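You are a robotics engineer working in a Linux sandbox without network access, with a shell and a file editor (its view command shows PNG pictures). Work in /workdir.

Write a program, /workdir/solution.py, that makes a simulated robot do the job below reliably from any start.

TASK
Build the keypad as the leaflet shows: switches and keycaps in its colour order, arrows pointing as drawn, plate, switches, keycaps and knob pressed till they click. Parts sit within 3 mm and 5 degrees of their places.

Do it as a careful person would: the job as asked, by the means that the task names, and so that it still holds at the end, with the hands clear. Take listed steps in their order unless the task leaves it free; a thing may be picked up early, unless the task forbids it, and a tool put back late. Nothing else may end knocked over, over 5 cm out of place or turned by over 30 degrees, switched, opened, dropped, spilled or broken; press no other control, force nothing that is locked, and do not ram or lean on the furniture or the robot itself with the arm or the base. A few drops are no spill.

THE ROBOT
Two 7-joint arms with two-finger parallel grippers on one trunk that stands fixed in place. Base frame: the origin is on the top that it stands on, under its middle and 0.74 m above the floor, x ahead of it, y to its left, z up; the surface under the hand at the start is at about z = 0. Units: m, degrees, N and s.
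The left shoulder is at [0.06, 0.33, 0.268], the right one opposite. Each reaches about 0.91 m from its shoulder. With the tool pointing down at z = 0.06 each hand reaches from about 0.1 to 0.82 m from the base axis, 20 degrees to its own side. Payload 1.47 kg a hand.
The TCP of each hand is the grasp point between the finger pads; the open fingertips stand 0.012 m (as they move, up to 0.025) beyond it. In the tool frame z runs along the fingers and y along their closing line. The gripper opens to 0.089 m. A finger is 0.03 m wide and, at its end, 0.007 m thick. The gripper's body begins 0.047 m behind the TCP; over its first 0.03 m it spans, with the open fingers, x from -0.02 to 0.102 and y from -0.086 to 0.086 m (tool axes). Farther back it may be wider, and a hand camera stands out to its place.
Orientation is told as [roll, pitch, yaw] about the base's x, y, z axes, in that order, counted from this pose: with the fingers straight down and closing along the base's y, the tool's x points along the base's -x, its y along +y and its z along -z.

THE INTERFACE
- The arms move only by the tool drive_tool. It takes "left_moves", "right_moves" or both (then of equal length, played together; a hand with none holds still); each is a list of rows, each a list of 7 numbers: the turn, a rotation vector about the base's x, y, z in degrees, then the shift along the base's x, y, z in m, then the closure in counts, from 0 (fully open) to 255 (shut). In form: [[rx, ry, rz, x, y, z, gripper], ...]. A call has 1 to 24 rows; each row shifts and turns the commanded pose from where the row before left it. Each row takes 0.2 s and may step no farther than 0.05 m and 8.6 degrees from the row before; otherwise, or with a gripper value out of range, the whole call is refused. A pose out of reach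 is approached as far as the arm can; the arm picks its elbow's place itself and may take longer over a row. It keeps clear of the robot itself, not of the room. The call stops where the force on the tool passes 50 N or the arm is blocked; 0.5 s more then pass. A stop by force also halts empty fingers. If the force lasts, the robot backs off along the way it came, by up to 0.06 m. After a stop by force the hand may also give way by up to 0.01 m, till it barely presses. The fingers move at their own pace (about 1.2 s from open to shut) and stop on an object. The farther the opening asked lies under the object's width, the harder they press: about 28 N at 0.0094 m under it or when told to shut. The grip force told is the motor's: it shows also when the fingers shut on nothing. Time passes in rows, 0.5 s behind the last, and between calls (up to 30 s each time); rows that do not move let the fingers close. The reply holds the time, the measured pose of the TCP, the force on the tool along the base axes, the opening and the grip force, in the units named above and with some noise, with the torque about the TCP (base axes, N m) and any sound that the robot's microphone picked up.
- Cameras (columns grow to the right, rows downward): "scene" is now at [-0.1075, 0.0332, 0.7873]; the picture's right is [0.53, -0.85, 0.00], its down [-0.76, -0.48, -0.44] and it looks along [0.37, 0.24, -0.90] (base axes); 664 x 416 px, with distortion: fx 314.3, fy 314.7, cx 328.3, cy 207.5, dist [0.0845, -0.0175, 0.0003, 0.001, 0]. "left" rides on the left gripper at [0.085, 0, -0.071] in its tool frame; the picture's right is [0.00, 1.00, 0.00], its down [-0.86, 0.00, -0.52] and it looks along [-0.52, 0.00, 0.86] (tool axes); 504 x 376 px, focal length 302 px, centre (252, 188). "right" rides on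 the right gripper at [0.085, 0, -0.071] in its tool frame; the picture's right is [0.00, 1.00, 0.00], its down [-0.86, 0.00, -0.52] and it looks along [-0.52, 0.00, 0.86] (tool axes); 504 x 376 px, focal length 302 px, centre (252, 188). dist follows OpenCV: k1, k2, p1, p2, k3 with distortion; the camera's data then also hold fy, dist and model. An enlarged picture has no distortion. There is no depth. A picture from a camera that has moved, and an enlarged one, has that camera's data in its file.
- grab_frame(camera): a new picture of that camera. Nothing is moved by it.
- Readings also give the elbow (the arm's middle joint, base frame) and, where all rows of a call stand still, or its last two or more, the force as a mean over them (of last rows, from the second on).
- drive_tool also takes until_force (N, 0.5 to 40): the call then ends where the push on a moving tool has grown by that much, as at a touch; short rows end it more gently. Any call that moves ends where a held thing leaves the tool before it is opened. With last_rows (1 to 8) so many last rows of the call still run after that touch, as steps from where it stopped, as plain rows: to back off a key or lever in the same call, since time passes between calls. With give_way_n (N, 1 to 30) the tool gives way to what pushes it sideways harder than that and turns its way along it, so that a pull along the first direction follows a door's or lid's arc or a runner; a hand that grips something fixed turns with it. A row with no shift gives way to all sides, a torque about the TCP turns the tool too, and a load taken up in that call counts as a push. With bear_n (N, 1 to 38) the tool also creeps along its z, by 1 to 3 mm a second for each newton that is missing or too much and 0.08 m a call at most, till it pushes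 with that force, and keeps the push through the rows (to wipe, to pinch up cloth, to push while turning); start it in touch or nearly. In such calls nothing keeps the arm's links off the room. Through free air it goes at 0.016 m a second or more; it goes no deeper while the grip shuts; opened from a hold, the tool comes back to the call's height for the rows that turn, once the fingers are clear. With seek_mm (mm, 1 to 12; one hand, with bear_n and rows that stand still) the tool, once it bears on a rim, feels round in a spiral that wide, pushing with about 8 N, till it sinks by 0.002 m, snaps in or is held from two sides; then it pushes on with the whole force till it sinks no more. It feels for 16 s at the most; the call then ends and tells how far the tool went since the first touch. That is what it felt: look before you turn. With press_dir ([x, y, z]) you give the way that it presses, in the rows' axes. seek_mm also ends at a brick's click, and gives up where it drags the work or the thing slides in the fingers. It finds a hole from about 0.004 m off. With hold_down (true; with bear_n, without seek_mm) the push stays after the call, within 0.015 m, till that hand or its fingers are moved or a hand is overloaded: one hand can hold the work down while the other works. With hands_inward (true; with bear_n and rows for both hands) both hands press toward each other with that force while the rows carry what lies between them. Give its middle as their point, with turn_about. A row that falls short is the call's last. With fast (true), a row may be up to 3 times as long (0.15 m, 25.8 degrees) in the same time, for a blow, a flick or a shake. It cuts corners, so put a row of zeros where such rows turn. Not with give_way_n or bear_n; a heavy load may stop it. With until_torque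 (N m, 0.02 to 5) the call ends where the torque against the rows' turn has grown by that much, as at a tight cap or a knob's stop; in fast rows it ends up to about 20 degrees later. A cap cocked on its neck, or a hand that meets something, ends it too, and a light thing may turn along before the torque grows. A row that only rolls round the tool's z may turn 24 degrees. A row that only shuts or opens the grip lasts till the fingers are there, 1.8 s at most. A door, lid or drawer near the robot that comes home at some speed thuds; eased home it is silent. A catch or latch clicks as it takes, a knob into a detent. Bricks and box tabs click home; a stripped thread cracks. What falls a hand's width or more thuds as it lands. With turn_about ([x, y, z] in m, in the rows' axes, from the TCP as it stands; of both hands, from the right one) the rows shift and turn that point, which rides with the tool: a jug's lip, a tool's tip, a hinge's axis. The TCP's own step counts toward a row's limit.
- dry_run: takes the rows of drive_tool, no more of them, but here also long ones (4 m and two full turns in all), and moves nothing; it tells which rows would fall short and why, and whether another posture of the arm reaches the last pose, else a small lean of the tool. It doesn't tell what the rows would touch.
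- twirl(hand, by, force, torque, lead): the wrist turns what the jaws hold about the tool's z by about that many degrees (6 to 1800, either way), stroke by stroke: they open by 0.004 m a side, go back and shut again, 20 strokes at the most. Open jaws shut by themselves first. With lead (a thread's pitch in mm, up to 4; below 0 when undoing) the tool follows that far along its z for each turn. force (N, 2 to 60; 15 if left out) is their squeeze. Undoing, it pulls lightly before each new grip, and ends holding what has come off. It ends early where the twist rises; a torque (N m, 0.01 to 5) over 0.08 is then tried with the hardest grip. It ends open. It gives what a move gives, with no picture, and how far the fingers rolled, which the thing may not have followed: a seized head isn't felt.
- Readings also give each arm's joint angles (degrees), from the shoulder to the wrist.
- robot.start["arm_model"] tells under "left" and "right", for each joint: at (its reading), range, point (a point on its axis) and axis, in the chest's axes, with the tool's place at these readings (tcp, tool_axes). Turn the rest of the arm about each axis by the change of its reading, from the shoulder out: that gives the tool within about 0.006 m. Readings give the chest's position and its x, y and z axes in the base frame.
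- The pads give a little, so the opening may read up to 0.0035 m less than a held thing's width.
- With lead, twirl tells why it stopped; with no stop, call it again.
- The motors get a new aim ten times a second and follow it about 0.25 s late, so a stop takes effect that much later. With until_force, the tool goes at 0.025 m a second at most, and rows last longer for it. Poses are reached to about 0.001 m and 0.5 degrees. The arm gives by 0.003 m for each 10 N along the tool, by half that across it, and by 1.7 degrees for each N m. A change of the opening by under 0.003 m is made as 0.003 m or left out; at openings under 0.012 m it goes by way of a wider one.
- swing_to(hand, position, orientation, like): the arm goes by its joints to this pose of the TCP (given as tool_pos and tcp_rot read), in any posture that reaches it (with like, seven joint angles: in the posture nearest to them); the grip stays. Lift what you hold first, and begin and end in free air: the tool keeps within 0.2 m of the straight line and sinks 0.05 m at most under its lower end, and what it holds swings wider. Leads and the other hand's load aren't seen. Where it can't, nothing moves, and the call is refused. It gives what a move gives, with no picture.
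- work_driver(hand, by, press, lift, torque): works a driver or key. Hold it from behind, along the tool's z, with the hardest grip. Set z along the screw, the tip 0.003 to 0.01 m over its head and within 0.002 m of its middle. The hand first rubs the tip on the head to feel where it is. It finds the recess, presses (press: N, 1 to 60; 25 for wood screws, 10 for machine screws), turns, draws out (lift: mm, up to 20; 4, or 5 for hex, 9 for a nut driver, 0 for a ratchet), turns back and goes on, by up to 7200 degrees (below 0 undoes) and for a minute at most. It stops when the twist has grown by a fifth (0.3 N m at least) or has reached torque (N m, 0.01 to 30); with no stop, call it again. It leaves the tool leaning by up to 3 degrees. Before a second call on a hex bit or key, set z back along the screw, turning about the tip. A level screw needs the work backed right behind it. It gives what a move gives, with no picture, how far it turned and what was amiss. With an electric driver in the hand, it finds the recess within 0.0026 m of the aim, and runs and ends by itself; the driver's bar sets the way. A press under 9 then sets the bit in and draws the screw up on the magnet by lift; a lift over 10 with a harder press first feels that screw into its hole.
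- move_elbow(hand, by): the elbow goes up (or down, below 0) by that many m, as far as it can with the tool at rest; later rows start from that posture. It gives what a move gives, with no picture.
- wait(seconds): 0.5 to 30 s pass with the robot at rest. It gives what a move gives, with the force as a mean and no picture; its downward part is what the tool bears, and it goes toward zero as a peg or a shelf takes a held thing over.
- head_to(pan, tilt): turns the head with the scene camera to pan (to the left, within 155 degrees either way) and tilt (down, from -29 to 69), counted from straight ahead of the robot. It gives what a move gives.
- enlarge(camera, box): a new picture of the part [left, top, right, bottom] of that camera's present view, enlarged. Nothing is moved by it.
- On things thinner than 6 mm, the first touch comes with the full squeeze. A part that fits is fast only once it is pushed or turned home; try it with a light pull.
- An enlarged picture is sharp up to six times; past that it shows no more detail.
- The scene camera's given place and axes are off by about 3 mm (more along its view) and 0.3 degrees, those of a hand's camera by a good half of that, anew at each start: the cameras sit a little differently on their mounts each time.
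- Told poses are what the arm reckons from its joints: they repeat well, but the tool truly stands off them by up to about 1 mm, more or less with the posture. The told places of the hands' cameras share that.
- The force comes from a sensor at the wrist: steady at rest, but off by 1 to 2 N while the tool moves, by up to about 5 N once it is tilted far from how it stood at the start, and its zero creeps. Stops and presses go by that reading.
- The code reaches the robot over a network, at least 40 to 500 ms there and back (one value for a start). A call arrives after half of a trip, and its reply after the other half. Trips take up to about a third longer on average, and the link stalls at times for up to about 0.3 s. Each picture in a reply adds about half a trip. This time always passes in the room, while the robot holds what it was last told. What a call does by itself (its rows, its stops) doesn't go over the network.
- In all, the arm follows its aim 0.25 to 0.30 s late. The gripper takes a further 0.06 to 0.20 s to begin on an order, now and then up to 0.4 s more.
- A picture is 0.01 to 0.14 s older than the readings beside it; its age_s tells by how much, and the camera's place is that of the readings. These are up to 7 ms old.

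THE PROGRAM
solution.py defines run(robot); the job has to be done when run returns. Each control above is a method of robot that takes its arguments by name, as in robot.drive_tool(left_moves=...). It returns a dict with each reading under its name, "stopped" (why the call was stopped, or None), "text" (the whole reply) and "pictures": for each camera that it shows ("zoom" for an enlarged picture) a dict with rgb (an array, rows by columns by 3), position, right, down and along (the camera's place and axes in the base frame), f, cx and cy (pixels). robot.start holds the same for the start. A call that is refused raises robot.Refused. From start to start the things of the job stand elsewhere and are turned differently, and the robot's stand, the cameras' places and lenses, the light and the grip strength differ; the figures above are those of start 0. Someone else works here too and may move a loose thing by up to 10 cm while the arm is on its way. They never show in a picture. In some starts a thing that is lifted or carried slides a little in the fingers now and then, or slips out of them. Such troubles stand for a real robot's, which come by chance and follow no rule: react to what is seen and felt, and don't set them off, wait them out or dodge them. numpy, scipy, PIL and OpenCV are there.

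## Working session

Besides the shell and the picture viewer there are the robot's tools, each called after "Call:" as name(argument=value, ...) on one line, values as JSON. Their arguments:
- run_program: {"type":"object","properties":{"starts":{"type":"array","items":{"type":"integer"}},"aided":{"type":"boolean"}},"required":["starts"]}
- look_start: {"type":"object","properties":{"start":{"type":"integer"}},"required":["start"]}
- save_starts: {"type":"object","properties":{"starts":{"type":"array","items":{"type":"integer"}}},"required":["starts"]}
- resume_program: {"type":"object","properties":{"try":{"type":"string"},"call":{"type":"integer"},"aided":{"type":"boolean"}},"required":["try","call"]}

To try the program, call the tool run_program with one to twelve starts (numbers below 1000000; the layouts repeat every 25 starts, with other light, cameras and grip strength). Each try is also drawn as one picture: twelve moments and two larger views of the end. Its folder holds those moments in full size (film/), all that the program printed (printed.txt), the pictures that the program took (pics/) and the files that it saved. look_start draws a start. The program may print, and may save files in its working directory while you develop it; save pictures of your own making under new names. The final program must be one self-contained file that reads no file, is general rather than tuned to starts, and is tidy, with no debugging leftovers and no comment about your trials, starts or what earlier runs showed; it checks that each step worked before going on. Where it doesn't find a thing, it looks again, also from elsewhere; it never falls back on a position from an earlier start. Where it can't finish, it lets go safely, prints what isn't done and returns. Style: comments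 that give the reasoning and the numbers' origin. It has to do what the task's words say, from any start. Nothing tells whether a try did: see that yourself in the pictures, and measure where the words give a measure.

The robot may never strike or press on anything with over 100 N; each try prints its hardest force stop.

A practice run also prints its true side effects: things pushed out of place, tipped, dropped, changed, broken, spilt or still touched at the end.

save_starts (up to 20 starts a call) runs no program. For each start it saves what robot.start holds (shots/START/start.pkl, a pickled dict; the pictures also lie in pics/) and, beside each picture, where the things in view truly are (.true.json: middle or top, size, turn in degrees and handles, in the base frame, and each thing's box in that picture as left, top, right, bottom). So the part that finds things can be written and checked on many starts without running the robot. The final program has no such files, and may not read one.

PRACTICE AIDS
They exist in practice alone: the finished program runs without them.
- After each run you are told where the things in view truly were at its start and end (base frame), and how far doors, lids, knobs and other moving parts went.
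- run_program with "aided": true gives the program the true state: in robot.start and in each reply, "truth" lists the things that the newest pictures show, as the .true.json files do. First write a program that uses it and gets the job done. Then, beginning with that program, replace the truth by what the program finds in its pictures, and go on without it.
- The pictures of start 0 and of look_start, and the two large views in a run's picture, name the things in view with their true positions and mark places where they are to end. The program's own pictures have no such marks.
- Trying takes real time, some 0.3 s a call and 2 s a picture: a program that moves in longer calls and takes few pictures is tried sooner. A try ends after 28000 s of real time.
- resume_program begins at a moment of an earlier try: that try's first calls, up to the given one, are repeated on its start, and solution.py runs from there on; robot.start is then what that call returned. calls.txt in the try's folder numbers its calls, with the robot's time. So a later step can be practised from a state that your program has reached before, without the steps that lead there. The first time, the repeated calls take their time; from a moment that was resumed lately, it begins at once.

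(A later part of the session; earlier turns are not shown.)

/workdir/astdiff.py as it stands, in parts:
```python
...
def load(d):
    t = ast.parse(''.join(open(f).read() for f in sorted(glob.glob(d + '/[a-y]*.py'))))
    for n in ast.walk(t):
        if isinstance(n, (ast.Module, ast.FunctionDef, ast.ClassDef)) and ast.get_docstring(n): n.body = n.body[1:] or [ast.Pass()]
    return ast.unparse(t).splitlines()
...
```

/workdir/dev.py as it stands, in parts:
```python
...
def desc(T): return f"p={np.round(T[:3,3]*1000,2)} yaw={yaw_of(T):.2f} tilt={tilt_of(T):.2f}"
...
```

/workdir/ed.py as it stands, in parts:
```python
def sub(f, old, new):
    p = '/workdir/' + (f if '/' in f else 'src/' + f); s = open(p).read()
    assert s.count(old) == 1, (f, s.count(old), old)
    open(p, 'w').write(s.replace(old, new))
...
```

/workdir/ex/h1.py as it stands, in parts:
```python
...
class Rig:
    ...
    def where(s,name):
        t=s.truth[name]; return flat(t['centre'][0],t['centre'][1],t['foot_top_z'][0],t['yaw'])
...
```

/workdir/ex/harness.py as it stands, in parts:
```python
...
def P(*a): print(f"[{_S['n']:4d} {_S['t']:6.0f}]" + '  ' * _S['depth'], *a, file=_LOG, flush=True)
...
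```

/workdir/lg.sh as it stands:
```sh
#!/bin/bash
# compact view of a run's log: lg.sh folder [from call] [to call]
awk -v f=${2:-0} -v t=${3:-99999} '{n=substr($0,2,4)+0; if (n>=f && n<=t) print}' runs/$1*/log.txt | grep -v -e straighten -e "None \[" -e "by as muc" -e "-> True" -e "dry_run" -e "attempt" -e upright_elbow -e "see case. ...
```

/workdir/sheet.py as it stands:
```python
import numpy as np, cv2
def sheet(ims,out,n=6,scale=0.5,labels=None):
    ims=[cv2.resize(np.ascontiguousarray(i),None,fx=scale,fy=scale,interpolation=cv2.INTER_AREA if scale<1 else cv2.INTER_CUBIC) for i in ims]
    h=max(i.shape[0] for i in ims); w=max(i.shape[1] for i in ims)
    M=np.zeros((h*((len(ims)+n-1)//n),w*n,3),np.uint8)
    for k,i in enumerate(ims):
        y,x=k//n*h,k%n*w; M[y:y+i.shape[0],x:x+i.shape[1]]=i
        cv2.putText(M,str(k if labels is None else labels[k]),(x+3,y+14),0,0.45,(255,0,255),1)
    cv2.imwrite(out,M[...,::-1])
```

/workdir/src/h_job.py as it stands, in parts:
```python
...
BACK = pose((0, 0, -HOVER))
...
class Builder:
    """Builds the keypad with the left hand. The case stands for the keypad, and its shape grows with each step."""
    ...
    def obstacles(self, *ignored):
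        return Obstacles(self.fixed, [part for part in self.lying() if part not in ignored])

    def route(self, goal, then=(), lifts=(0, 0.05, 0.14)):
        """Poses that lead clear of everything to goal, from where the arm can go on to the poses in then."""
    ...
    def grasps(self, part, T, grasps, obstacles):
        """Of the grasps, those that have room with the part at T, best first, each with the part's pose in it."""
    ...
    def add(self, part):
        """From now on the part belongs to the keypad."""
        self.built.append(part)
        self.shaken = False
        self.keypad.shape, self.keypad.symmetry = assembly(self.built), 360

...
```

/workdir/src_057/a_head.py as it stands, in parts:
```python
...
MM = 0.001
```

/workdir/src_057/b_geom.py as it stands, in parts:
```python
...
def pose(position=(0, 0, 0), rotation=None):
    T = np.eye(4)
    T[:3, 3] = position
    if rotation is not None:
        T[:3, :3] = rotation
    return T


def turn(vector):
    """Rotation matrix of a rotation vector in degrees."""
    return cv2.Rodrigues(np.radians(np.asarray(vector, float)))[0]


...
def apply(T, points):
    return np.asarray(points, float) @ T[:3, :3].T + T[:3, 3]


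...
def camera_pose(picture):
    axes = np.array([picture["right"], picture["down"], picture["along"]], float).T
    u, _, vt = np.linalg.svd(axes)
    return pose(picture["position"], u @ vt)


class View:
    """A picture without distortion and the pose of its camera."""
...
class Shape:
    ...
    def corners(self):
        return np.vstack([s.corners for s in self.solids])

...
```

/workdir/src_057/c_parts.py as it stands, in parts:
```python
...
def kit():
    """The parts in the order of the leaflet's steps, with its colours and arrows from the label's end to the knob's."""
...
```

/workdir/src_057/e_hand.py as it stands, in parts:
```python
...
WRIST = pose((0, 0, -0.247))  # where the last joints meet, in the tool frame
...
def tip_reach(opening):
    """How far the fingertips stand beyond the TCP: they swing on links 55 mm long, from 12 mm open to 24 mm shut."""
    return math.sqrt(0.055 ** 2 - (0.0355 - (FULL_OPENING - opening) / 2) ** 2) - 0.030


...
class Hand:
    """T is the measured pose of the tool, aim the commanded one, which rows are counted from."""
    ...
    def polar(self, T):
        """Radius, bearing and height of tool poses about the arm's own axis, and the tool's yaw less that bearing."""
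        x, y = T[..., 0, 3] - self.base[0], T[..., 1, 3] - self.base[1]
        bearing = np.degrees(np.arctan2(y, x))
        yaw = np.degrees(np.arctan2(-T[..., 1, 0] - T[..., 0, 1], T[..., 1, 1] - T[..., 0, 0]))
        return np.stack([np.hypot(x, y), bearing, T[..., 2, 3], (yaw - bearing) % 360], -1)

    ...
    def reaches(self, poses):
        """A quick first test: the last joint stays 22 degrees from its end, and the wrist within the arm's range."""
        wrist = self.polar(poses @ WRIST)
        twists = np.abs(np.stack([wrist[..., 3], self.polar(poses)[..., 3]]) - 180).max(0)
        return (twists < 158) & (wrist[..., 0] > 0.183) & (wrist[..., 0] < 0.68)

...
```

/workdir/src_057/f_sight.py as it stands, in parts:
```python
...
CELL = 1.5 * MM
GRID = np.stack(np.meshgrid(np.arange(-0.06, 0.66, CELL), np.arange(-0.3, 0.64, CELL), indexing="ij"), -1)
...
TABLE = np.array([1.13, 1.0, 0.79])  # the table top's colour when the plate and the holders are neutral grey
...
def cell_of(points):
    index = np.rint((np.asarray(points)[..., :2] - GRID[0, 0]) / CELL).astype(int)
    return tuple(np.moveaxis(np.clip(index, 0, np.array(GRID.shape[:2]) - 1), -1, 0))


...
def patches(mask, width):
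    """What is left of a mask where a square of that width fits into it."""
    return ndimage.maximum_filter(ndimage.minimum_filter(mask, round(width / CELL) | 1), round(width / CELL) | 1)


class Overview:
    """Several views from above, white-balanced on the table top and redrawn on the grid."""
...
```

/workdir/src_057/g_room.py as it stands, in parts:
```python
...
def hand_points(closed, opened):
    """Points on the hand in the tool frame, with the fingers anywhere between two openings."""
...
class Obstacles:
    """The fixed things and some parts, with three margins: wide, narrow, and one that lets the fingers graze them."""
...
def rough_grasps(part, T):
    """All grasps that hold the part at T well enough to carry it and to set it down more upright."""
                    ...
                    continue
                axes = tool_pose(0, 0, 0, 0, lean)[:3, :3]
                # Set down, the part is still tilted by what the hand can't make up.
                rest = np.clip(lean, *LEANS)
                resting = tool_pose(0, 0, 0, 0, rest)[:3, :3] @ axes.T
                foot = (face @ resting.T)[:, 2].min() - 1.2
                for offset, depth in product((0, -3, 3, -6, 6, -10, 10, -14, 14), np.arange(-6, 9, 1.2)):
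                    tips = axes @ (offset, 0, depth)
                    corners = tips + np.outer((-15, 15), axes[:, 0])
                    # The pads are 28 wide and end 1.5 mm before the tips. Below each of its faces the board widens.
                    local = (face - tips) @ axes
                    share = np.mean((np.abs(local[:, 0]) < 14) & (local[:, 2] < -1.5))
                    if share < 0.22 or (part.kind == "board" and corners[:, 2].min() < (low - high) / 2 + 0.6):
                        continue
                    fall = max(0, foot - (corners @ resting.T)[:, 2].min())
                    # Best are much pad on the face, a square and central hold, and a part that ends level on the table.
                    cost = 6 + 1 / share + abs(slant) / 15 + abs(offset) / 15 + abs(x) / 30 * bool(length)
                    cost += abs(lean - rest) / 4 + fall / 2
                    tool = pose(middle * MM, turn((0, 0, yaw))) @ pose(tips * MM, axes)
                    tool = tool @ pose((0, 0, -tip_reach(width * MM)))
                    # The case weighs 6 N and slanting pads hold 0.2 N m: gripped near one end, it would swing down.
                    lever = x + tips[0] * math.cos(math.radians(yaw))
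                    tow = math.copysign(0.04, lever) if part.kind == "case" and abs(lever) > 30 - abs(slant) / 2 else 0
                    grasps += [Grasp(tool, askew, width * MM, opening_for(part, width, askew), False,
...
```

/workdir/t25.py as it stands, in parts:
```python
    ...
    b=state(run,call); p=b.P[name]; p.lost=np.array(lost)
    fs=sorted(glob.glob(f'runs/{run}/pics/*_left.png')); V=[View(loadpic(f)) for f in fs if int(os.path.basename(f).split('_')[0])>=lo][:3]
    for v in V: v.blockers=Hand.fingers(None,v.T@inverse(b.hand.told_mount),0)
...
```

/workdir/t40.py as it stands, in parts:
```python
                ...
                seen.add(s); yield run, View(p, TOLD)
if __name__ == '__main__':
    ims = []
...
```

```bash
cd /workdir; ./lg.sh 058_start21 | cut -c1-130 | head -150
```

```text
4 survey [2]
21 see plate (290.6,46.4,14.4 y-92.4 t0.3) q=0.99 OK
25 see board (142.4,240.8,4.3 y-16.7 t1.2) q=0.87 OK
26 see blue switch (236.0,251.0,2.8 y-30.7 t0.5) q=0.87 OK
27 see brown switch (374.4,177.9,4.5 y30.3 t0.7) q=0.84 OK
28 exam yellow switch at (372.0,298.5,7.5 y0.0 t0.0) -> (372.7,297.5,0.8 y34.2 t0.3) q=0.30
28 see yellow switch (372.7,297.5,0.8 y34.2 t0.3) q=0.30 NO 
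29 see green keycap (142.1,73.8,1.6 y-10.5 t0.2) q=0.83 OK
30 see orange keycap (177.0,306.9,1.3 y110.8 t0.4) q=0.91 OK
31 see knob (374.2,298.2,2.1 y-56.5 t9.5) q=0.92 OK
35 exam red switch at (561.0,475.5,7.5 y0.0 t0.0) -> (565.0,470.5,0.7 y-112.7 t33.4) q=0.55
35 see red switch (565.0,470.5,0.7 y-112.7 t33.4) q=0.55 NO 
36 see purple keycap (303.9,519.7,1.4 y-49.9 t0.0) q=0.96 OK
37 see teal keycap (105.7,444.9,1.4 y3.1 t0.1) q=0.94 OK
41 see yellow switch (409.5,215.8,2.0 y46.7 t1.5) q=0.88 OK
45 see red switch (202.6,358.7,12.2 y12.0 t99.3) q=0.89 OK
45 orient
49 see case (311.2,214.8,0.6 y90.8 t0.1) q=0.88 OK
54 see case (311.4,214.6,0.6 y90.9 t0.0) q=0.81 OK
55 -> None (311.9,214.6,0.0 y-89.1 t0.0)
55 take board [2]
59 see board (139.9,240.3,-0.7 y-17.0 t0.4) q=0.91 OK
61 grasp G(fine=False askew=0 c=9.6 (39.4,2.1,38.8 y105.0 t161.0)) world (178.4,230.2,38.8 y88.0 t161.0)
63 gripped 5.5
64 put_aside
65 in hand board q=0.86 deg [ 0.3 -0.3 0.2] mm [0.24 0.53 1.15] freez=0.72 op=5.5
70 -> False 
70 take board [2]
74 see board (219.1,186.7,-0.3 y-16.7 t0.3) q=0.88 OK
76 grasp G(fine=True askew=0 c=0.0 (32.0,0.0,29.8 y0.0 t180.0)) world (250.0,177.4,29.8 y0.0 t180.0)
78 gripped 8.8
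79 insert
83 in hand board q=0.85 deg [ 0. 0. -0.3] mm [-0.46 0.21 0.57] freez=0.10 op=8.8
84 psf (-0.5,-0.0,10.0 y-0.2 t0.2) [ 0. -0.2 0.3]
85 keypad moved [-0.04 -0.03] 0.02
87 psf (0.2,0.4,0.8 y-0.3 t0.2) [-0.2 -0.3 1.1]
87 psf (0.2,0.4,0.8 y-0.3 t0.2) [-0.2 -0.3 1.1]
87 psf (-0.0,0.1,0.8 y-0.3 t0.2) [-0.2 -0.3 1.1]
93 seated True board (0.2,0.5,-0.0 y-0.0 t0.1) q=0.93
93 take plate [12]
97 see plate (289.7,46.4,14.0 y-92.4 t0.1) q=0.98 OK
97 grasp None world
97 -> False 
97 shift plate
97 take plate
101 see plate (289.7,46.3,14.2 y-92.4 t0.1) q=0.98 OK
101 grasp None world
101 -> False 
101 nudge plate
107 -> False 
107 survey [1]
121 see plate (291.1,74.4,14.1 y-92.2 t0.4) q=0.99 OK
122 see green keycap (141.8,72.6,0.9 y-10.6 t0.1) q=0.86 OK
122 take plate [12]
126 see plate (290.8,74.9,14.2 y-92.1 t0.1) q=0.98 OK
126 grasp None world
126 -> False 
126 shift plate
126 take plate
130 see plate (290.7,74.6,14.4 y-92.1 t0.1) q=0.98 OK
130 grasp None world
130 -> False 
130 nudge plate
131 SETBACK the fingers can't get at the plate
134 survey [1]
149 see plate (291.1,74.5,14.2 y-92.2 t0.5) q=0.99 OK
149 check_board
154 seated True board (0.2,0.4,-0.0 y-0.0 t0.1) q=0.93
154 take plate [12]
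158 see plate (290.5,74.8,14.2 y-92.1 t0.2) q=0.98 OK
158 grasp None world
158 -> False 
158 shift plate
158 take plate
162 see plate (290.2,74.7,14.2 y-92.2 t0.1) q=0.98 OK
162 grasp None world
162 -> False 
162 nudge plate
163 SETBACK the fingers can't get at the plate
163 sidestep
165 survey [1]
181 see plate (291.3,74.4,14.1 y-92.2 t0.5) q=0.99 OK
182 see green keycap (141.9,72.7,0.9 y-10.6 t0.0) q=0.87 OK
182 check_board
187 seated True board (0.1,0.4,-0.0 y-0.0 t0.1) q=0.93
187 take plate [12]
191 see plate (290.3,74.9,14.0 y-92.1 t0.2) q=0.99 OK
191 grasp None world
191 -> False 
191 shift plate
191 take plate
195 see plate (290.6,74.6,14.4 y-92.2 t0.1) q=0.98 OK
195 grasp None world
195 -> False 
195 nudge plate
196 SETBACK the fingers can't get at the plate
196 survey [1]
211 see plate (291.0,74.7,14.0 y-92.2 t0.5) q=0.99 OK
212 see green keycap (141.6,72.8,0.9 y-10.6 t0.1) q=0.87 OK
212 check_board
217 seated True board (0.1,0.5,-0.0 y-0.0 t0.1) q=0.92
217 take plate [12]
221 see plate (290.3,74.9,14.0 y-92.1 t0.1) q=0.98 OK
221 grasp None world
221 -> False 
221 shift plate
221 take plate
225 see plate (290.5,74.7,14.0 y-92.2 t0.1) q=0.98 OK
225 grasp None world
225 -> False 
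225 nudge plate
226 SETBACK the fingers can't get at the plate
226 sidestep
228 survey [1]
243 see plate (290.9,74.5,14.1 y-92.2 t0.5) q=0.99 OK
244 see green keycap (141.5,72.7,1.0 y-10.6 t0.1) q=0.87 OK
244 check_board
249 seated True board (0.2,0.4,-0.0 y-0.1 t0.1) q=0.91
249 take plate [12]
253 see plate (290.4,74.6,14.0 y-92.2 t0.1) q=0.98 OK
253 grasp None world
253 -> False 
253 shift plate
253 take plate
257 see plate (290.4,74.5,14.3 y-92.2 t0.1) q=0.98 OK
257 grasp None world
257 -> False 
257 nudge plate
258 SETBACK the fingers can't get at the plate
258 survey [1]
273 see plate (291.2,74.8,13.9 y-92.2 t0.5) q=0.99 OK
274 see green keycap (141.8,73.0,0.7 y-10.6 t0.1) q=0.87 OK
274 check_board
279 seated True board (0.3,0.4,-0.0 y-0.0 t0.1) q=0.93
279 take plate [12]
283 see plate (290.4,75.0,14.1 y-92.2 t0.2) q=0.98 OK
283 grasp None world
283 -> False 
283 shift plate
283 take plate
287 see plate (290.3,74.9,14.2 y-92.1 t0.1) q=0.98 OK
287 grasp None world
287 -> False 
287 nudge plate
288 SETBACK the fingers can't get at the plate
288 sidestep
290 survey [1]
305 see plate (291.1,74.8,14.1 y-92.2 t0.5) q=0.99 OK
306 see green keycap (141.7,73.0,1.0 y-10.6 t0.0) q=0.87 OK
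306 check_board
```

```bash
cd /workdir && ./lg.sh 058_start23 | cut -c1-130 | head -70; grep -n -i -e "force" runs/057_start13/calls.txt | grep -v until_force | head; head -5 runs/057_start13/calls.txt
```

```text
4 survey [2]
21 see plate (325.9,21.2,14.5 y-93.6 t0.3) q=1.00 OK
22 see yellow switch (224.7,147.0,0.5 y-3.8 t1.6) q=0.93 OK
25 see case (329.7,243.1,0.6 y30.5 t2.6) q=0.88 OK
26 see red switch (144.8,112.4,2.4 y99.7 t0.6) q=0.91 OK
27 see blue switch (142.7,212.9,2.1 y52.1 t0.3) q=0.93 OK
28 see green keycap (448.5,280.5,1.2 y-51.6 t0.0) q=0.85 OK
29 see knob (192.9,242.0,-0.9 y6.6 t0.4) q=0.83 OK
33 see board (181.4,335.2,6.3 y-173.6 t5.1) q=0.90 OK
34 see brown switch (336.7,519.2,2.8 y-154.4 t0.9) q=0.81 OK
35 see orange keycap (483.5,513.5,1.2 y-164.2 t0.3) q=0.93 OK
36 see purple keycap (392.4,431.6,7.4 y86.8 t0.2) q=0.83 OK
37 see teal keycap (135.8,522.4,2.3 y-118.1 t0.3) q=0.92 OK
37 shift case
37 take case
43 grasp G(fine=False askew=0 c=7.8 (-3.0,0.0,24.7 y0.0 t180.0)) world (326.7,242.3,24.7 y0.0 t180.0)
45 gripped 50.0
46 put_aside
47 in hand case q=0.97 deg [ 0.2 0.1 -0. ] mm [ 0.08 -0.01 0.5 ] freez=0.71 op=50.0
52 -> False 
52 orient
56 see case (327.3,239.2,0.5 y30.2 t0.0) q=0.89 OK
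63 -> None (327.4,239.2,0.0 y30.1 t0.0)
63 take board [2]
68 see board (181.1,334.2,4.1 y-173.8 t4.5) q=0.88 OK
68 grasp None world
68 -> False 
68 shift board
68 take board
72 see board (181.4,334.0,4.0 y-173.9 t4.5) q=0.87 OK
72 grasp None world
72 -> False 
72 nudge board
73 SETBACK the fingers can't get at the board
73 survey [1]
91 see board (181.4,335.2,6.1 y-173.6 t5.1) q=0.91 OK
91 take board [2]
96 see board (181.4,334.1,4.1 y-173.9 t4.5) q=0.88 OK
96 grasp None world
96 -> False 
96 shift board
96 take board
100 see board (181.3,334.2,4.2 y-173.9 t4.5) q=0.88 OK
100 grasp None world
100 -> False 
100 nudge board
101 SETBACK the fingers can't get at the board
101 sidestep
103 survey [1]
120 see board (181.2,335.3,5.4 y-173.6 t4.9) q=0.91 OK
120 take board [2]
125 see board (181.2,334.0,4.3 y-174.0 t4.5) q=0.89 OK
125 grasp None world
125 -> False 
125 shift board
125 take board
129 see board (181.6,334.0,4.2 y-174.0 t4.6) q=0.89 OK
129 grasp None world
129 -> False 
129 nudge board
130 SETBACK the fingers can't get at the board
130 survey [1]
148 see board (181.0,335.2,5.5 y-173.6 t4.9) q=0.91 OK
148 take board [2]
153 see board (181.4,333.7,4.1 y-174.0 t4.6) q=0.89 OK
153 grasp None world
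153 -> False 
153 shift board
153 take board
157 see board (181.3,334.0,4.0 y-173.9 t4.5) q=0.89 OK
1 1.5 s drive_tool
2 7.0 s drive_tool
3 7.9 s drive_tool
4 9.3 s drive_tool
5 9.7 s dry_run
```

```bash
cd /workdir && cat dev.py; cat src/f_sight.py | sed -n 1,175p
```

```text
import glob,pickle,json
import numpy as np
exec(''.join(open(f).read() for f in sorted(glob.glob('/workdir/src/[a-y]*.py'))),globals())
from sheet import sheet
def overlay(view,shape,T,up=1,col=(255,0,0),im=None):
    if im is None: im=cv2.resize(view.rgb,None,fx=up,fy=up,interpolation=cv2.INTER_CUBIC)
    p,_,w,_=shape.samples(apply(inverse(T),view.eye),4/view.scale(T[:3,3])/up)
    p=apply(T,p); k=np.ones(len(p),bool)
    for s,m in view.blockers: k&=~s.hides(view.eye,p,m)
    for u,v in (view.project(p[k])+.5)*up-.5:
        if 0<=u<im.shape[1]-1 and 0<=v<im.shape[0]-1: im[int(round(v)),int(round(u))]=col
    return im
def gam(im,g=0.6): return (255*(im/255.)**g).astype(np.uint8)
def desc(T): return f"p={np.round(T[:3,3]*1000,2)} yaw={yaw_of(T):.2f} tilt={tilt_of(T):.2f}"
def loadpic(path):
    from PIL import Image
    p=json.load(open(path.replace('.png','.json'))); p['rgb']=np.array(Image.open(path).convert('RGB')); return p


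# ---------------------------------------------------------------------------
# Finding things by colour on a grid over the table, and telling them by shape
# ---------------------------------------------------------------------------

CELL = 1.5 * MM
GRID = np.stack(np.meshgrid(np.arange(-0.06, 0.66, CELL), np.arange(-0.3, 0.64, CELL), indexing="ij"), -1)
WORK_PLACE = np.array([0.27, 0.14])  # the middle of the stretch of table that the left hand reaches well
TABLE = np.array([1.13, 1.0, 0.79])  # the table top's colour when the plate and the holders are neutral grey

# Ranges of hue, chroma and brightness (the table has 1). Glare adds white, which changes neither hue nor chroma.
COLOURS = {
    "table": ((20, 60), (0.13, 0.48), (0.45, 1.7)),
    "grey": (None, (-1, 0.13), (0.65, 9)),
    "black": (None, (-1, 0.08), (-1, 0.55)),
    "red": ((-14, 9), (0.25, 9), (0, 9)),
    "blue": ((-152, -120), (0.23, 9), (0, 9)),
    "brown": ((7, 29), (0.06, 0.42), (0.1, 0.72)),
    "yellow": ((38, 60), (0.45, 9), (0, 9)),
    "green": ((90, 150), (0.09, 9), (0, 9)),
    "orange": ((9, 30), (0.4, 9), (0, 9)),
    "purple": ((-117, -60), (0.08, 9), (0, 9)),
    "teal": ((162, 198), (0.13, 9), (0, 9)),
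    "label": ((5, 30), (0.5, 9), (0, 9)),
    "gold": ((32, 60), (0.43, 9), (0, 9)),
}
# Shade takes chroma away. Below this brightness the least chroma asked for falls with it.
SHADE = {"red": 0.35, "blue": 0.6, "yellow": 0.78, "orange": 0.53, "gold": 0.7}


def likeness(rgb, colour):
    """From 0 to 1: how well white-balanced pixels match one of the colours."""
    a, b = rgb[..., 0] - (rgb[..., 1] + rgb[..., 2]) / 2, 0.866 * (rgb[..., 1] - rgb[..., 2])
    hues, chromas, brightnesses = COLOURS[colour]
    brightness = rgb.mean(-1)
    chroma = np.hypot(a, b) * np.maximum(1, SHADE.get(colour, 0) / (brightness + 0.05))
    tests = [(chroma, chromas, 0.06), (brightness, brightnesses, 0.15)]
    if hues:
        tests.append((np.mean(hues) + wrap(np.degrees(np.arctan2(b, a)) - np.mean(hues)), hues, 8))
    return np.prod([np.clip(np.minimum(v - low, high - v) / soft + 0.5, 0, 1) for v, (low, high), soft in tests], 0)


def cell_of(points):
    index = np.rint((np.asarray(points)[..., :2] - GRID[0, 0]) / CELL).astype(int)
    return tuple(np.moveaxis(np.clip(index, 0, np.array(GRID.shape[:2]) - 1), -1, 0))


def disc(radius):
    return cv2.getStructuringElement(cv2.MORPH_ELLIPSE, (2 * round(radius / CELL) + 1,) * 2)


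def patches(mask, width):
    """What is left of a mask where a square of that width fits into it."""
    return ndimage.maximum_filter(ndimage.minimum_filter(mask, round(width / CELL) | 1), round(width / CELL) | 1)


class Overview:
    """Several views from above, white-balanced on the table top and redrawn on the grid."""

    def __init__(self, views):
        self.views, self.balance = views, []
        middle = (np.abs(GRID - (0.26, 0.15)) < (0.14, 0.25)).all(-1)
        for view in views:
            rgb, seen = view.colours(np.dstack([GRID, np.zeros(GRID.shape[:2])]))
            warmth = (rgb[..., 0] - rgb[..., 2]) / (rgb.sum(-1) + 3)
            table = rgb[seen & middle & (warmth > 0.03) & (warmth < 0.2)]
            self.balance.append(np.float32(TABLE / np.median(table if len(table) else rgb[seen], 0)))
        self.gains = np.median(self.balance, 0)
        self.top = self.layers(np.zeros(GRID.shape[:2]))
        self.seen = np.any([seen for _, seen in self.top], 0)
        self.bare = self.best("table") > 0.5
        self.leaflets = self.find_leaflets()

    def layers(self, heights):
        """For each view: the colours at those heights over the grid, and which cells it shows."""
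        drawn = [view.colours(np.dstack([GRID, heights])) for view in self.views]
        return [(rgb * gains, seen) for (rgb, seen), gains in zip(drawn, self.balance)]

    def best(self, colour):
        """A cell has a colour if any view shows it so: in the others something may stand in the way."""
        return np.max([likeness(rgb, colour) * seen for rgb, seen in self.top], 0)

    def find_leaflets(self):
        """Heights of the leaflets, which stand at the back and lean away by 30 degrees from a long straight foot."""
        foot = np.zeros(GRID.shape[:2], bool)
        for rgb, seen in self.top:
            # Paper has half as much blue again as the table top, in any light.
            blue = np.where(seen, ndimage.uniform_filter(rgb[..., 2], 3), np.nan)
            foot |= (np.roll(blue, -4, 0) > np.maximum(0.7, 1.25 * np.roll(blue, 4, 0))) & np.roll(self.bare, 4, 0)
        foot &= np.abs(GRID[..., 0] - 0.47) < 0.11  # behind the work place and before the shelves
        heights = np.zeros(GRID.shape[:2], np.float32)
        for _ in range(2):
            row = ndimage.uniform_filter1d(foot.sum(1).astype(float), 7).argmax()
            along = ndimage.maximum_filter1d(patches(foot[row - 3:row + 4].any(0), 0.012), 15)
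            along = patches(along, 0.05)
            edge = GRID[foot & along & (np.abs(GRID[..., 0] - GRID[row, 0, 0]) < 0.018)]
            if len(edge) < 100:
                break
            near = np.ones(len(edge), bool)
            for width in (0.012, 0.008, 0.007):
                line = np.polyfit(edge[near, 1], edge[near, 0], 1)
                near = np.abs(edge[:, 0] - np.polyval(line, edge[:, 1])) < width
            # The lower edge stands a little off the table, so the paper seems to begin up to 4 mm too far back.
            behind = GRID[..., 0] - np.polyval(line, GRID[..., 1]) + 4 * MM
            heights = np.maximum(heights, np.clip(behind * math.tan(math.radians(60)), 0, 0.27) * along)
            # The next job's leaflet stands to the right of this one.
            foot[:, max(0, along.argmax() - 20):] = False
        return heights

    def patches_like(self, part, heights):
        """For each cell: how well a patch of a small part's size has its colour while the surroundings have not."""
        layers = self.layers(heights)
        like, black = (np.array([likeness(rgb, colour) * seen for rgb, seen in layers])
                       for colour in (part.colour, "black"))
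        if part.kind == "switch":
            # Upside down, it shows little more than its black base.
            like = np.maximum(like, 0.6 * black * cv2.dilate(cv2.blur(like.max(0), (3, 3)), disc(0.008)))
        like = np.float32(like.sum(0) / np.maximum(np.sum([seen for _, seen in layers], 0), 1))
        offsets = np.abs(np.arange(-14, 15)) * CELL
        outside = np.maximum.outer(offsets, offsets) - part.size[0] / 2
        inner, outer = outside < -MM, (outside > 3 * MM) & (outside < 8 * MM)
        within, around = (cv2.filter2D(like, -1, mask / mask.sum()) for mask in (inner, outer))
        # A stripe, like the edge of a shelf, goes on to both sides.
        directions = np.array([turn((0, 0, angle))[0, :2] for angle in range(0, 180, 15)])
        stripe = np.max([np.minimum(np.roll(within, step, (0, 1)), np.roll(within, -step, (0, 1)))
                         for step in np.rint((part.size[0] + 3 * MM) / CELL * directions).astype(int)], 0)
        yield 0, within - np.maximum(around, stripe)

    def edges_like(self, part):
        """For each yaw and cell: how well the edges in the view from nearest above run like those of a long part."""
        field, nearest = np.zeros(GRID.shape[:2], np.complex64), np.full(GRID.shape[:2], np.inf)
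        for view, (rgb, seen) in zip(self.views, self.layers(np.full(GRID.shape[:2], 0.015))):
            # Doubling the gradient's angle makes steps up and steps down count alike.
            doubled = ((cv2.Sobel(rgb, -1, 0, 1) + 1j * cv2.Sobel(rgb, -1, 1, 0)) ** 2).sum(2)
            distance = np.where(ndimage.minimum_filter(seen, 5), np.linalg.norm(GRID - view.eye[:2], axis=-1), np.inf)
            field = np.where(distance < nearest, doubled / (np.abs(doubled) + 0.3), field)
            nearest = np.minimum(nearest, distance)
        points, along, weight, _ = part.shape.samples(np.array([0, 0, 0.4]), CELL)
        reach = round(np.hypot(*part.size[:2]) / 2 / CELL) + 1
        for yaw in range(0, part.symmetry, 4):
            R, kernel = turn((0, 0, yaw))[:2], np.zeros((2 * reach + 1,) * 2, np.complex64)
            cells = tuple(np.rint(R @ points.T / CELL).astype(int) + reach)
            np.add.at(kernel, cells, -weight * ((1, 1j) @ R @ along.T) ** 2)
            yield yaw, sum(cv2.filter2D(np.float32(f(field)), -1, f(kernel) / weight.sum()) for f in (np.real, np.imag))

    def candidates(self, part, scores, count):
        """The places and yaws with the best scores. Near to where the part was last known, less will do."""
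        score, yaws = np.zeros((2, *GRID.shape[:2]))
        for yaw, other in scores:
            score, yaws = np.maximum(score, other), np.where(other > score, yaw, yaws)
        if part.lost is not None:
            score *= 1 + 2 * np.exp(-np.sum((GRID - part.lost) ** 2, -1) / 0.15 ** 2)
        # The leaflet shows pictures of the parts, and the shelves behind it hold packs of many colours.
        score[(self.leaflets > 0.02) | (np.linalg.norm(GRID - WORK_PLACE, axis=-1) > 0.47)] = 0
        found = []
        while len(found) < count and score.max() > 0.12:
            cell = np.unravel_index(score.argmax(), score.shape)
            found.append(flat(*GRID[cell], 0, yaws[cell]))
            score[np.linalg.norm(GRID - GRID[cell], axis=-1) < min(part.size[1], 0.025)] = 0
        return found


def search(view, shape, guesses, firm, prior=None, bonus=lambda T: 0):
    """The best fit that starts from one of the guesses; all are tried roughly on a coarse picture first."""
    def merit(found):
        # Most things lie flat, and a tilt gives the fit more freedom to cling to the wrong edges.
        return found[1] - 0.002 * min(tilt_of(found[0]), 25) + bonus(found[0])

    coarse = view.reduced(max(1, round(view.scale(guesses[0][:3, 3]) * MM / 3.2)))
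    fits = sorted((fit(coarse, shape, T, firm, (12, 8, 5), prior) for T in guesses), key=merit)
    fits = [fit(coarse, shape, T, firm, (6, 4, 3), prior)[0] for T, _ in fits[-8 - len(fits) // 25:]]
    return max((fit(view, shape, T, firm, (6, 4, 3), prior) for T in fits), key=merit)
```

```bash
cd /workdir && cat > dbg1.py <<'E'
import pickle,zlib,sys,numpy as np,cv2
from dev import *
run,n=sys.argv[1],int(sys.argv[2])
S=pickle.load(open(f'runs/{run}/states.pkl','rb')); print(sorted(S))
d=pickle.loads(zlib.decompress(S[n]))
parts=kit()
for p,T in zip(parts,d['T']): p.T=T
ob=Obstacles(d['fixed'],[p for i,p in enumerate(parts) if p.T is not None and i not in d['built']])
im=np.hstack([np.clip(d['fixed']/0.035*255,0,255),np.clip(ob.heights/0.035*255,0,255)]).astype(np.uint8)
cv2.imwrite('v.png',cv2.applyColorMap(im,cv2.COLORMAP_VIRIDIS)); print(im.shape,GRID[0,0],GRID[-1,-1],CELL)
E
python3 dbg1.py 058_start21 93; ls runs/058_start21/pics | head -20
```

```text
[4, 70, 93, 107, 131, 165, 196, 228, 258, 290, 320, 352, 382, 414, 444, 476, 506, 538, 568, 600, 630, 662, 692, 724, 755, 787]
(480, 1254) [-0.06 -0.3 ] [0.6585 0.639 ] 0.0015
000_left.json
000_left.png
000_right.json
000_right.png
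000_scene.json
000_scene.png
010_zoom.json
010_zoom.png
011_left.json
011_left.png
017_zoom.json
017_zoom.png
018_left.json
018_left.png
023_zoom.json
023_zoom.png
024_left.json
024_left.png
025_zoom.json
025_zoom.png
```

View /workdir/v.png

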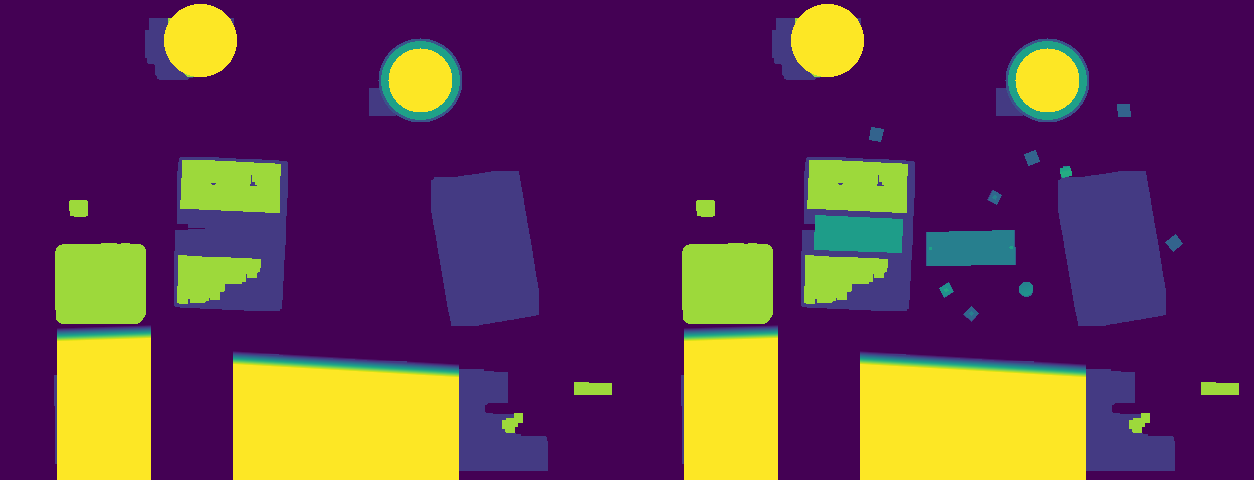

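```bash
cd /workdir && python3 - <<'E'
from PIL import Image
ims=[Image.open(f'runs/058_start21/pics/{n}_left.png') for n in ('011','018','024')]
W=Image.new('RGB',(504*3,376))
for i,m in enumerate(ims): W.paste(m,(504*i,0))
W.save('v2.png')
E
```

```text
(no output)
```

View /workdir/v2.png

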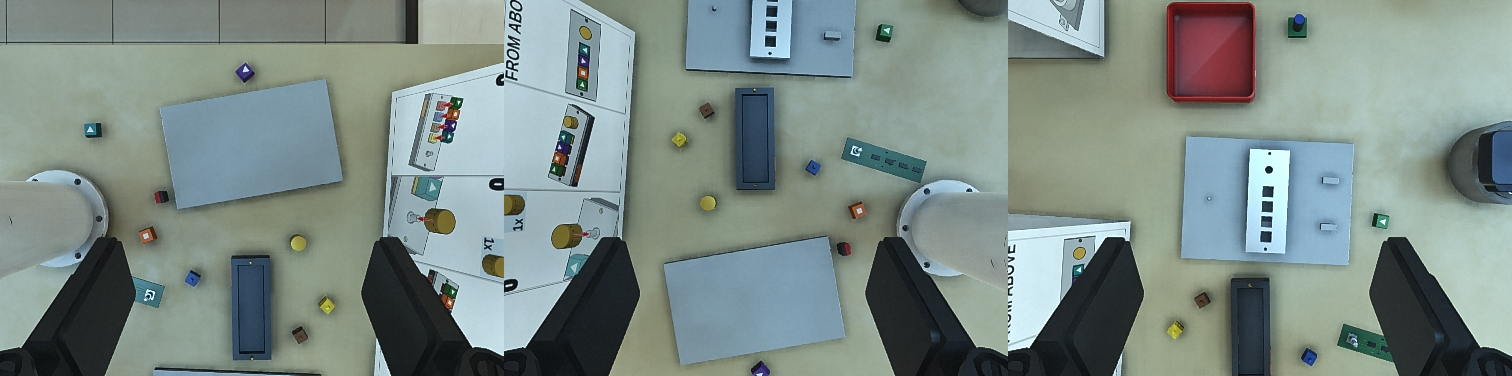

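```bash
cd /workdir && cat > dbg2.py <<'E'
import sys,glob
from dev import *
def views(run):
    fs=sorted(glob.glob(f'runs/{run}/pics/*_left.png'))[1:4]
    return [View(p,camera_pose(p)) for p in map(loadpic,fs)]
if __name__=='__main__':
  for run in sorted(glob.glob('runs/057_*')+glob.glob('runs/056_*')+glob.glob('runs/054_*')):
    run=run[5:]
    try: o=Overview(views(run))
    except Exception as e: print(run,e); continue
    cov=patches(~o.bare&o.seen,0.04)&(np.abs(GRID-(0.3,0.2))<(0.14,0.28)).all(-1)&(o.leaflets==0)
    s=''
    for (rgb,seen),g in zip(o.top,o.balance):
        m=cov&seen&(rgb.mean(-1)>.6)
        if m.sum()<100: continue
        c=np.median(rgb[m],0); a,b=c[0]-(c[1]+c[2])/2,.866*(c[1]-c[2])
        s+=f' | {np.round(c,2)} ch={np.hypot(a,b):.2f} h={np.degrees(np.arctan2(b,a)):4.0f}'
    print(run,np.round(TABLE/o.gains).astype(int),s)
E
python3 dbg2.py
```

```text
054_start75 [146 142 119]  | [1.03 1.02 1.01] ch=0.01 h=  33 | [1.   0.99 0.97] ch=0.02 h=  46 | [0.99 1.02 1.05] ch=0.06 h=-146
054_start76 [128 121 104]  | [1.01 1.04 1.06] ch=0.04 h=-151 | [0.99 1.   1.01] ch=0.02 h=-155 | [1.02 1.06 1.09] ch=0.06 h=-150
054_start77 [156 151 131]  | [1.   1.01 1.01] ch=0.01 h=-146 | [0.95 0.95 0.95] ch=0.00 h= 141 | [1.03 1.07 1.11] ch=0.07 h=-144
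054_start78 [165 163 141]  | [1.03 1.01 0.98] ch=0.04 h=  44 | [1.01 1.   0.96] ch=0.04 h=  46 | [1.04 1.06 1.06] ch=0.02 h= 174
054_start79 [145 140 115]  | [1.   1.   0.99] ch=0.01 h=  30 | [1.   1.   0.99] ch=0.01 h=  69 | [0.99 1.03 1.08] ch=0.08 h=-149
054_start80 [144 138 112]  | [1.07 1.07 1.07] ch=0.01 h=-108 | [0.96 0.97 0.95] ch=0.01 h=  71 | [1.02 1.04 1.06] ch=0.03 h=-144
054_start81 [118 119 101]  | [0.97 0.98 0.99] ch=0.02 h=-143 | [0.93 0.93 0.94] ch=0.01 h=-116 | [1.02 1.07 1.13] ch=0.09 h=-145
054_start82 [146 139 112]  | [1.06 1.06 1.05] ch=0.01 h=  31 | [1.02 1.03 1.03] ch=0.01 h=-149 | [1.   1.02 1.05] ch=0.05 h=-146
054_start83 [144 135 107]  | [0.96 0.95 0.94] ch=0.02 h=  23 | [0.95 0.96 0.96] ch=0.01 h=-173 | [0.98 1.02 1.06] ch=0.07 h=-147
054_start84 [125 122  96]  | [1.   1.02 1.06] ch=0.05 h=-138 | [0.96 0.96 0.97] ch=0.01 h=-111 | [0.92 0.93 0.92] ch=0.01 h= 135
054_start85 [131 123 100]  | [0.96 0.97 0.98] ch=0.02 h=-154 | [0.95 0.95 0.94] ch=0.01 h=  45 | [0.96 0.99 1.03] ch=0.07 h=-146
054_start86 [160 159 134]  | [1.06 1.06 1.05] ch=0.01 h=  63 | [1.01 1.   0.98] ch=0.03 h=  49 | [1.01 1.05 1.07] ch=0.05 h=-154
056_start100 [116 108  88]  | [0.98 0.99 1.  ] ch=0.01 h=-136 | [0.98 0.99 1.  ] ch=0.02 h=-144 | [0.96 1.02 1.09] ch=0.11 h=-147
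056_start101 [124 127 106]  | [1.   1.02 1.05] ch=0.04 h=-144 | [0.95 0.96 0.97] ch=0.02 h=-151 | [1.03 1.08 1.14] ch=0.10 h=-147
056_start102 [133 130 110]  | [1.02 1.02 1.01] ch=0.01 h=  89 | [0.99 0.99 0.98] ch=0.01 h=  58 | [1.02 1.05 1.11] ch=0.08 h=-145
056_start103 [138 135 108]  | [0.98 0.98 0.97] ch=0.01 h=  20 | [0.98 1.   1.01] ch=0.02 h=-156 | [1.02 1.06 1.12] ch=0.08 h=-144
056_start104 [148 138 111]  | [1.02 1.   0.96] ch=0.05 h=  35 | [1.   0.98 0.94] ch=0.05 h=  40 | [1.01 1.05 1.08] ch=0.06 h=-149
056_start105 [109 107  87]  | [1.   1.03 1.08] ch=0.07 h=-144 | [0.93 0.94 0.97] ch=0.04 h=-143 | [0.99 1.04 1.09] ch=0.08 h=-147
056_start106 [127 124 103]  | [1.04 1.02 1.01] ch=0.03 h=  24 | [0.94 0.91 0.88] ch=0.05 h=  33 | [1.02 1.07 1.12] ch=0.08 h=-149
056_start107 [111 108  89]  | [1.02 1.04 1.05] ch=0.03 h=-161 | [1.02 1.05 1.08] ch=0.06 h=-152 | [0.95 1.   1.05] ch=0.09 h=-145
056_start108 [142 140 112]  | [0.96 0.96 0.96] ch=0.00 h=-129 | [0.96 0.95 0.93] ch=0.02 h=  32 | [0.98 1.   1.03] ch=0.04 h=-150
056_start109 [176 171 146]  | [1.01 1.   0.98] ch=0.02 h=  26 | [1.   0.97 0.91] ch=0.08 h=  39 | [0.96 0.94 0.89] ch=0.07 h=  39
056_start110 [180 177 155]  | [1.   1.   0.97] ch=0.03 h=  48 | [0.99 0.98 0.96] ch=0.03 h=  46 | [1.02 1.05 1.05] ch=0.03 h= 179
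056_start83 [143 134 107]  | [0.96 0.95 0.94] ch=0.02 h=  23 | [0.95 0.96 0.96] ch=0.01 h=-174 | [0.98 1.02 1.06] ch=0.07 h=-147
057_start12 [147 143 122]  | [0.93 0.94 0.93] ch=0.01 h= 114 | [0.98 0.98 0.99] ch=0.01 h=-165 | [0.91 0.97 1.02] ch=0.10 h=-148
057_start13 [170 151 122]  | [1.02 1.04 1.05] ch=0.03 h=-162 | [1.52 1.53 1.5 ] ch=0.03 h=  79 | [0.99 0.98 0.96] ch=0.03 h=  42
057_start14 [143 140 108]  | [1.01 1.04 1.09] ch=0.07 h=-141 | [0.99 1.01 1.05] ch=0.05 h=-143 | [0.97 0.96 0.97] ch=0.00 h= -61
057_start15 [115 119  96]  | [0.97 1.   1.02] ch=0.05 h=-148 | [0.9  0.91 0.92] ch=0.01 h=-156 | [0.96 0.99 1.04] ch=0.07 h=-143
057_start16 [159 156 133]  | [1.02 1.02 1.02] ch=0.01 h=-170 | [0.94 0.94 0.92] ch=0.02 h=  45 | [1.03 1.06 1.1 ] ch=0.06 h=-143
057_start17 [116 122 102]  | [1.05 1.05 1.06] ch=0.01 h=-136 | [0.99 1.02 1.05] ch=0.05 h=-149 | [1.11 1.17 1.26] ch=0.14 h=-142
057_start18 [147 135 108]  | [1.02 1.05 1.07] ch=0.04 h=-149 | [1.01 1.03 1.01] ch=0.02 h= 129 | [0.94 0.94 0.92] ch=0.02 h=  63
057_start19 [130 126 104]  | [1.   1.01 1.03] ch=0.03 h=-155 | [0.95 0.96 0.97] ch=0.02 h=-156 | [0.99 1.04 1.09] ch=0.08 h=-148
057_start20 [149 147 124]  | [1.02 1.01 0.98] ch=0.04 h=  39 | [0.97 0.96 0.92] ch=0.04 h=  44 | [1.   1.03 1.08] ch=0.07 h=-142
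057_start21 [124 130 110]  | [1.1  1.14 1.19] ch=0.07 h=-147 | [1.19 1.26 1.32] ch=0.11 h=-153 | [1.1  1.16 1.25] ch=0.14 h=-144
057_start22 [149 146 118]  | [1.05 1.04 1.02] ch=0.03 h=  42 | [0.99 0.98 0.97] ch=0.01 h=  54 | [0.97 1.   1.03] ch=0.05 h=-150
057_start23 [122 122 104]  | [0.98 0.98 0.97] ch=0.01 h=  55 | [0.97 0.96 0.95] ch=0.02 h=  48 | [0.96 1.01 1.06] ch=0.09 h=-147
```

```bash
cd /workdir && grep -n '"grey"' src/*.py; ls runs/058_start23/pics | sed -n 36,52p | tr '\n' ' '; python3 - <<'E'
from PIL import Image
import glob
fs=[f for f in sorted(glob.glob('runs/058_start23/pics/*.png')) if f.split('/')[-1][:3] in ('011','068','033')]
print(fs)
ims=[Image.open(f) for f in fs]
W=Image.new('RGB',(sum(m.width for m in ims),max(m.height for m in ims)));x=0
for m in ims: W.paste(m,(x,0)); x+=m.width
W.save('v2.png')
E
```

```text
src/f_sight.py:15:    "grey": (None, (-1, 0.13), (0.65, 9)),
src/g_room.py:31:    grey = overview.best("grey") > 0.5
041_zoom.png 042_zoom.json 042_zoom.png 044_zoom.json 044_zoom.png 045_zoom.json 045_zoom.png 050_zoom.json 050_zoom.png 057_zoom.json 057_zoom.png 068_zoom.json 068_zoom.png 069_zoom.json 069_zoom.png 075_zoom.json 075_zoom.png ['runs/058_start23/pics/011_left.png', 'runs/058_start23/pics/033_zoom.png', 'runs/058_start23/pics/068_zoom.png']
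```

View /workdir/v2.png

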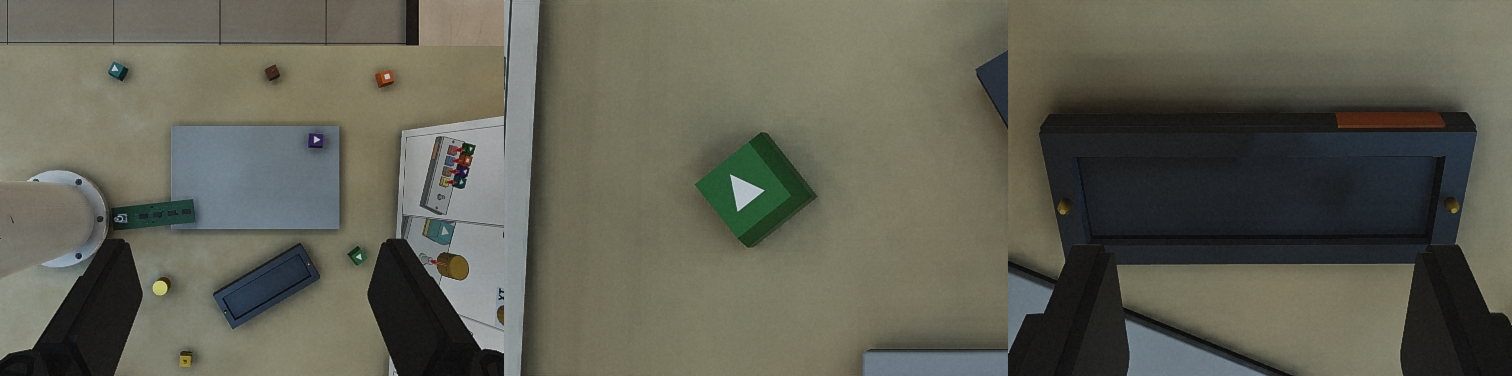

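```bash
cd /workdir && cat > off.py <<'E'
"""offline Builder from a kept state"""
import pickle,zlib
from dev import *
def restore(run,n):
    S=pickle.load(open(f'/workdir/runs/{run}/states.pkl','rb'))
    if n not in S: print(sorted(S))
    d=pickle.loads(zlib.decompress(S[n])); init=Hand.__init__
    def fake(s,r,name): s.__dict__.update(d['hand']); s.robot=r
    Hand.__init__=fake; b=Builder(None); Hand.__init__=init
    for p,T in zip(b.parts,d['T']): p.T=T
    for i in d['built']: b.add(b.parts[i])
    for k in 'oriented hold holders fixed gains'.split(): setattr(b,k,d[k])
    b.hand.can_follow=lambda poses: True
    return b
E
cat > dbg3.py <<'E'
from off import *
b=restore('058_start23',73); part=b.parts[1]
part.T=pose((.1811,.3342,.0041),turn((0,0,-173.8))@turn((0,4.5,0)))
print(apply(part.T,np.array([[55,0,0],[-55,0,0],[40,0,0]])*MM))
G=rough_grasps(part,part.T); print(len(G))
r=b.grasps(part,part.T,G,b.obstacles(part)); print(len(r))
for g,U in r[:10]:
    W=U@g.tool; tip=apply(W,np.array([0,0,tip_reach(g.width)]))
    print(desc(W),np.round(tip*1e3),round(np.linalg.norm(tip[:2]-b.hand.base)*1e3),np.round(b.hand.polar(W@WRIST),2),g.cost,g.width, b.route(W@BACK) is not None)
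E
python3 dbg3.py; sed -n '/ 68 /,/ 73 /p' runs/058_start23/log.txt | cut -c1-260 | head -30
```

```text
[[ 1.26590252e-01  3.28278346e-01 -2.15250265e-04]
 [ 2.35609748e-01  3.40121654e-01  8.41525027e-03]
 [ 1.41456547e-01  3.29893343e-01  9.61636171e-04]]
3118
0
[  68     97]     see board (181.1,334.2,4.1 y-173.8 t4.5) q=0.88 OK (181.3,333.8,4.4 y-173.8 t4.5)
[  68     97]     grasp None world  j [40.5, -43.5, -12.8, 173.8, -19.2, 68.2, -17.1]
[  68     97]     -> False 
[  68     97]   shift board
[  68     97]     take board
[  72     99]       see board (181.4,334.0,4.0 y-173.9 t4.5) q=0.87 OK (181.7,333.6,4.5 y-173.9 t4.5)
[  72     99]       grasp None world  j [40.7, -43.1, -12.8, 173.8, -19.0, 67.9, -16.9]
[  72     99]       -> False 
[  72     99]     nudge board
[  73    102]       SETBACK the fingers can't get at the board
```

```bash
cd /workdir && cat ed.py && python3 - <<'E'
from ed import *
sub('f_sight.py','''    "grey": (None, (-1, 0.13), (0.65, 9)),''','''    "grey": (None, (-1, 0.26), (0.6, 9)),  # daylight tints the holders blue, by up to 0.15''')
sub('g_room.py','''                    corners = tips + np.outer((-15, 15), axes[:, 0])
                    # The pads are 28 wide and end 1.5 mm before the tips. Below each of its faces the board widens.
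                    local = (face - tips) @ axes
                    share = np.mean((np.abs(local[:, 0]) < 14) & (local[:, 2] < -1.5))
                    if share < 0.22 or (part.kind == "board" and corners[:, 2].min() < (low - high) / 2 + 0.6):
                        continue
                    fall = max(0, foot - (corners @ resting.T)[:, 2].min())
''','''                    edge = tips + np.outer(np.linspace(-15, 15, 11), axes[:, 0])
                    # The pads are 28 wide and end 1.5 mm before the tips.
                    local = (face - tips) @ axes
                    share = np.mean((np.abs(local[:, 0]) < 14) & (local[:, 2] < -1.5))
                    # The board widens right below each of its faces, and has sockets 3.5 mm high farther out.
                    floor = np.where(np.abs(edge[:, 0]) < 6, low, 3.5) - middle[2] + 0.6
                    if share < 0.22 or (part.kind == "board" and (edge[:, 2] < floor).any()):
                        continue
                    fall = max(0, foot - (edge @ resting.T)[:, 2].min())
''')
E
python3 dbg3.py
```

```text
def sub(f, old, new):
    p = '/workdir/' + (f if '/' in f else 'src/' + f); s = open(p).read()
    assert s.count(old) == 1, (f, s.count(old), old)
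    open(p, 'w').write(s.replace(old, new))
H = 'h_job.py'
[[ 1.26590252e-01  3.28278346e-01 -2.15250265e-04]
 [ 2.35609748e-01  3.40121654e-01  8.41525027e-03]
 [ 1.41456547e-01  3.29893343e-01  9.61636171e-04]]
4472
0
```

```bash
cd /workdir && cat >> dbg3.py <<'E'
hand=b.hand; ob=b.obstacles(part)
goals=np.array([part.T@g.tool for g in G]); ok=hand.reaches(goals)&(goals[:,2,2]<-.69); print('reach',ok.sum())
w=hand.polar(goals@WRIST); print(w[:,0].max(), (w[:,0]>.183).sum())
for g,W,o in zip(G,goals,ok):
    if o:
        pts=hand_points(g.width,g.opening); P=apply(W,pts); bad=P[:,2]<=ob.limits['grazing'][cell_of(P)]
        print(desc(W),np.round(hand.polar(W@WRIST),3),g.width,bad.sum(),np.round(pts[bad][:2]*1e3),np.round(P[bad][:2]*1e3))
E
python3 dbg3.py | cut -c1-200 | head -40
```

```text
[[ 1.26590252e-01  3.28278346e-01 -2.15250265e-04]
 [ 2.35609748e-01  3.40121654e-01  8.41525027e-03]
 [ 1.41456547e-01  3.29893343e-01  9.61636171e-04]]
4472
0
reach 0
0.18290791623876076 0
```

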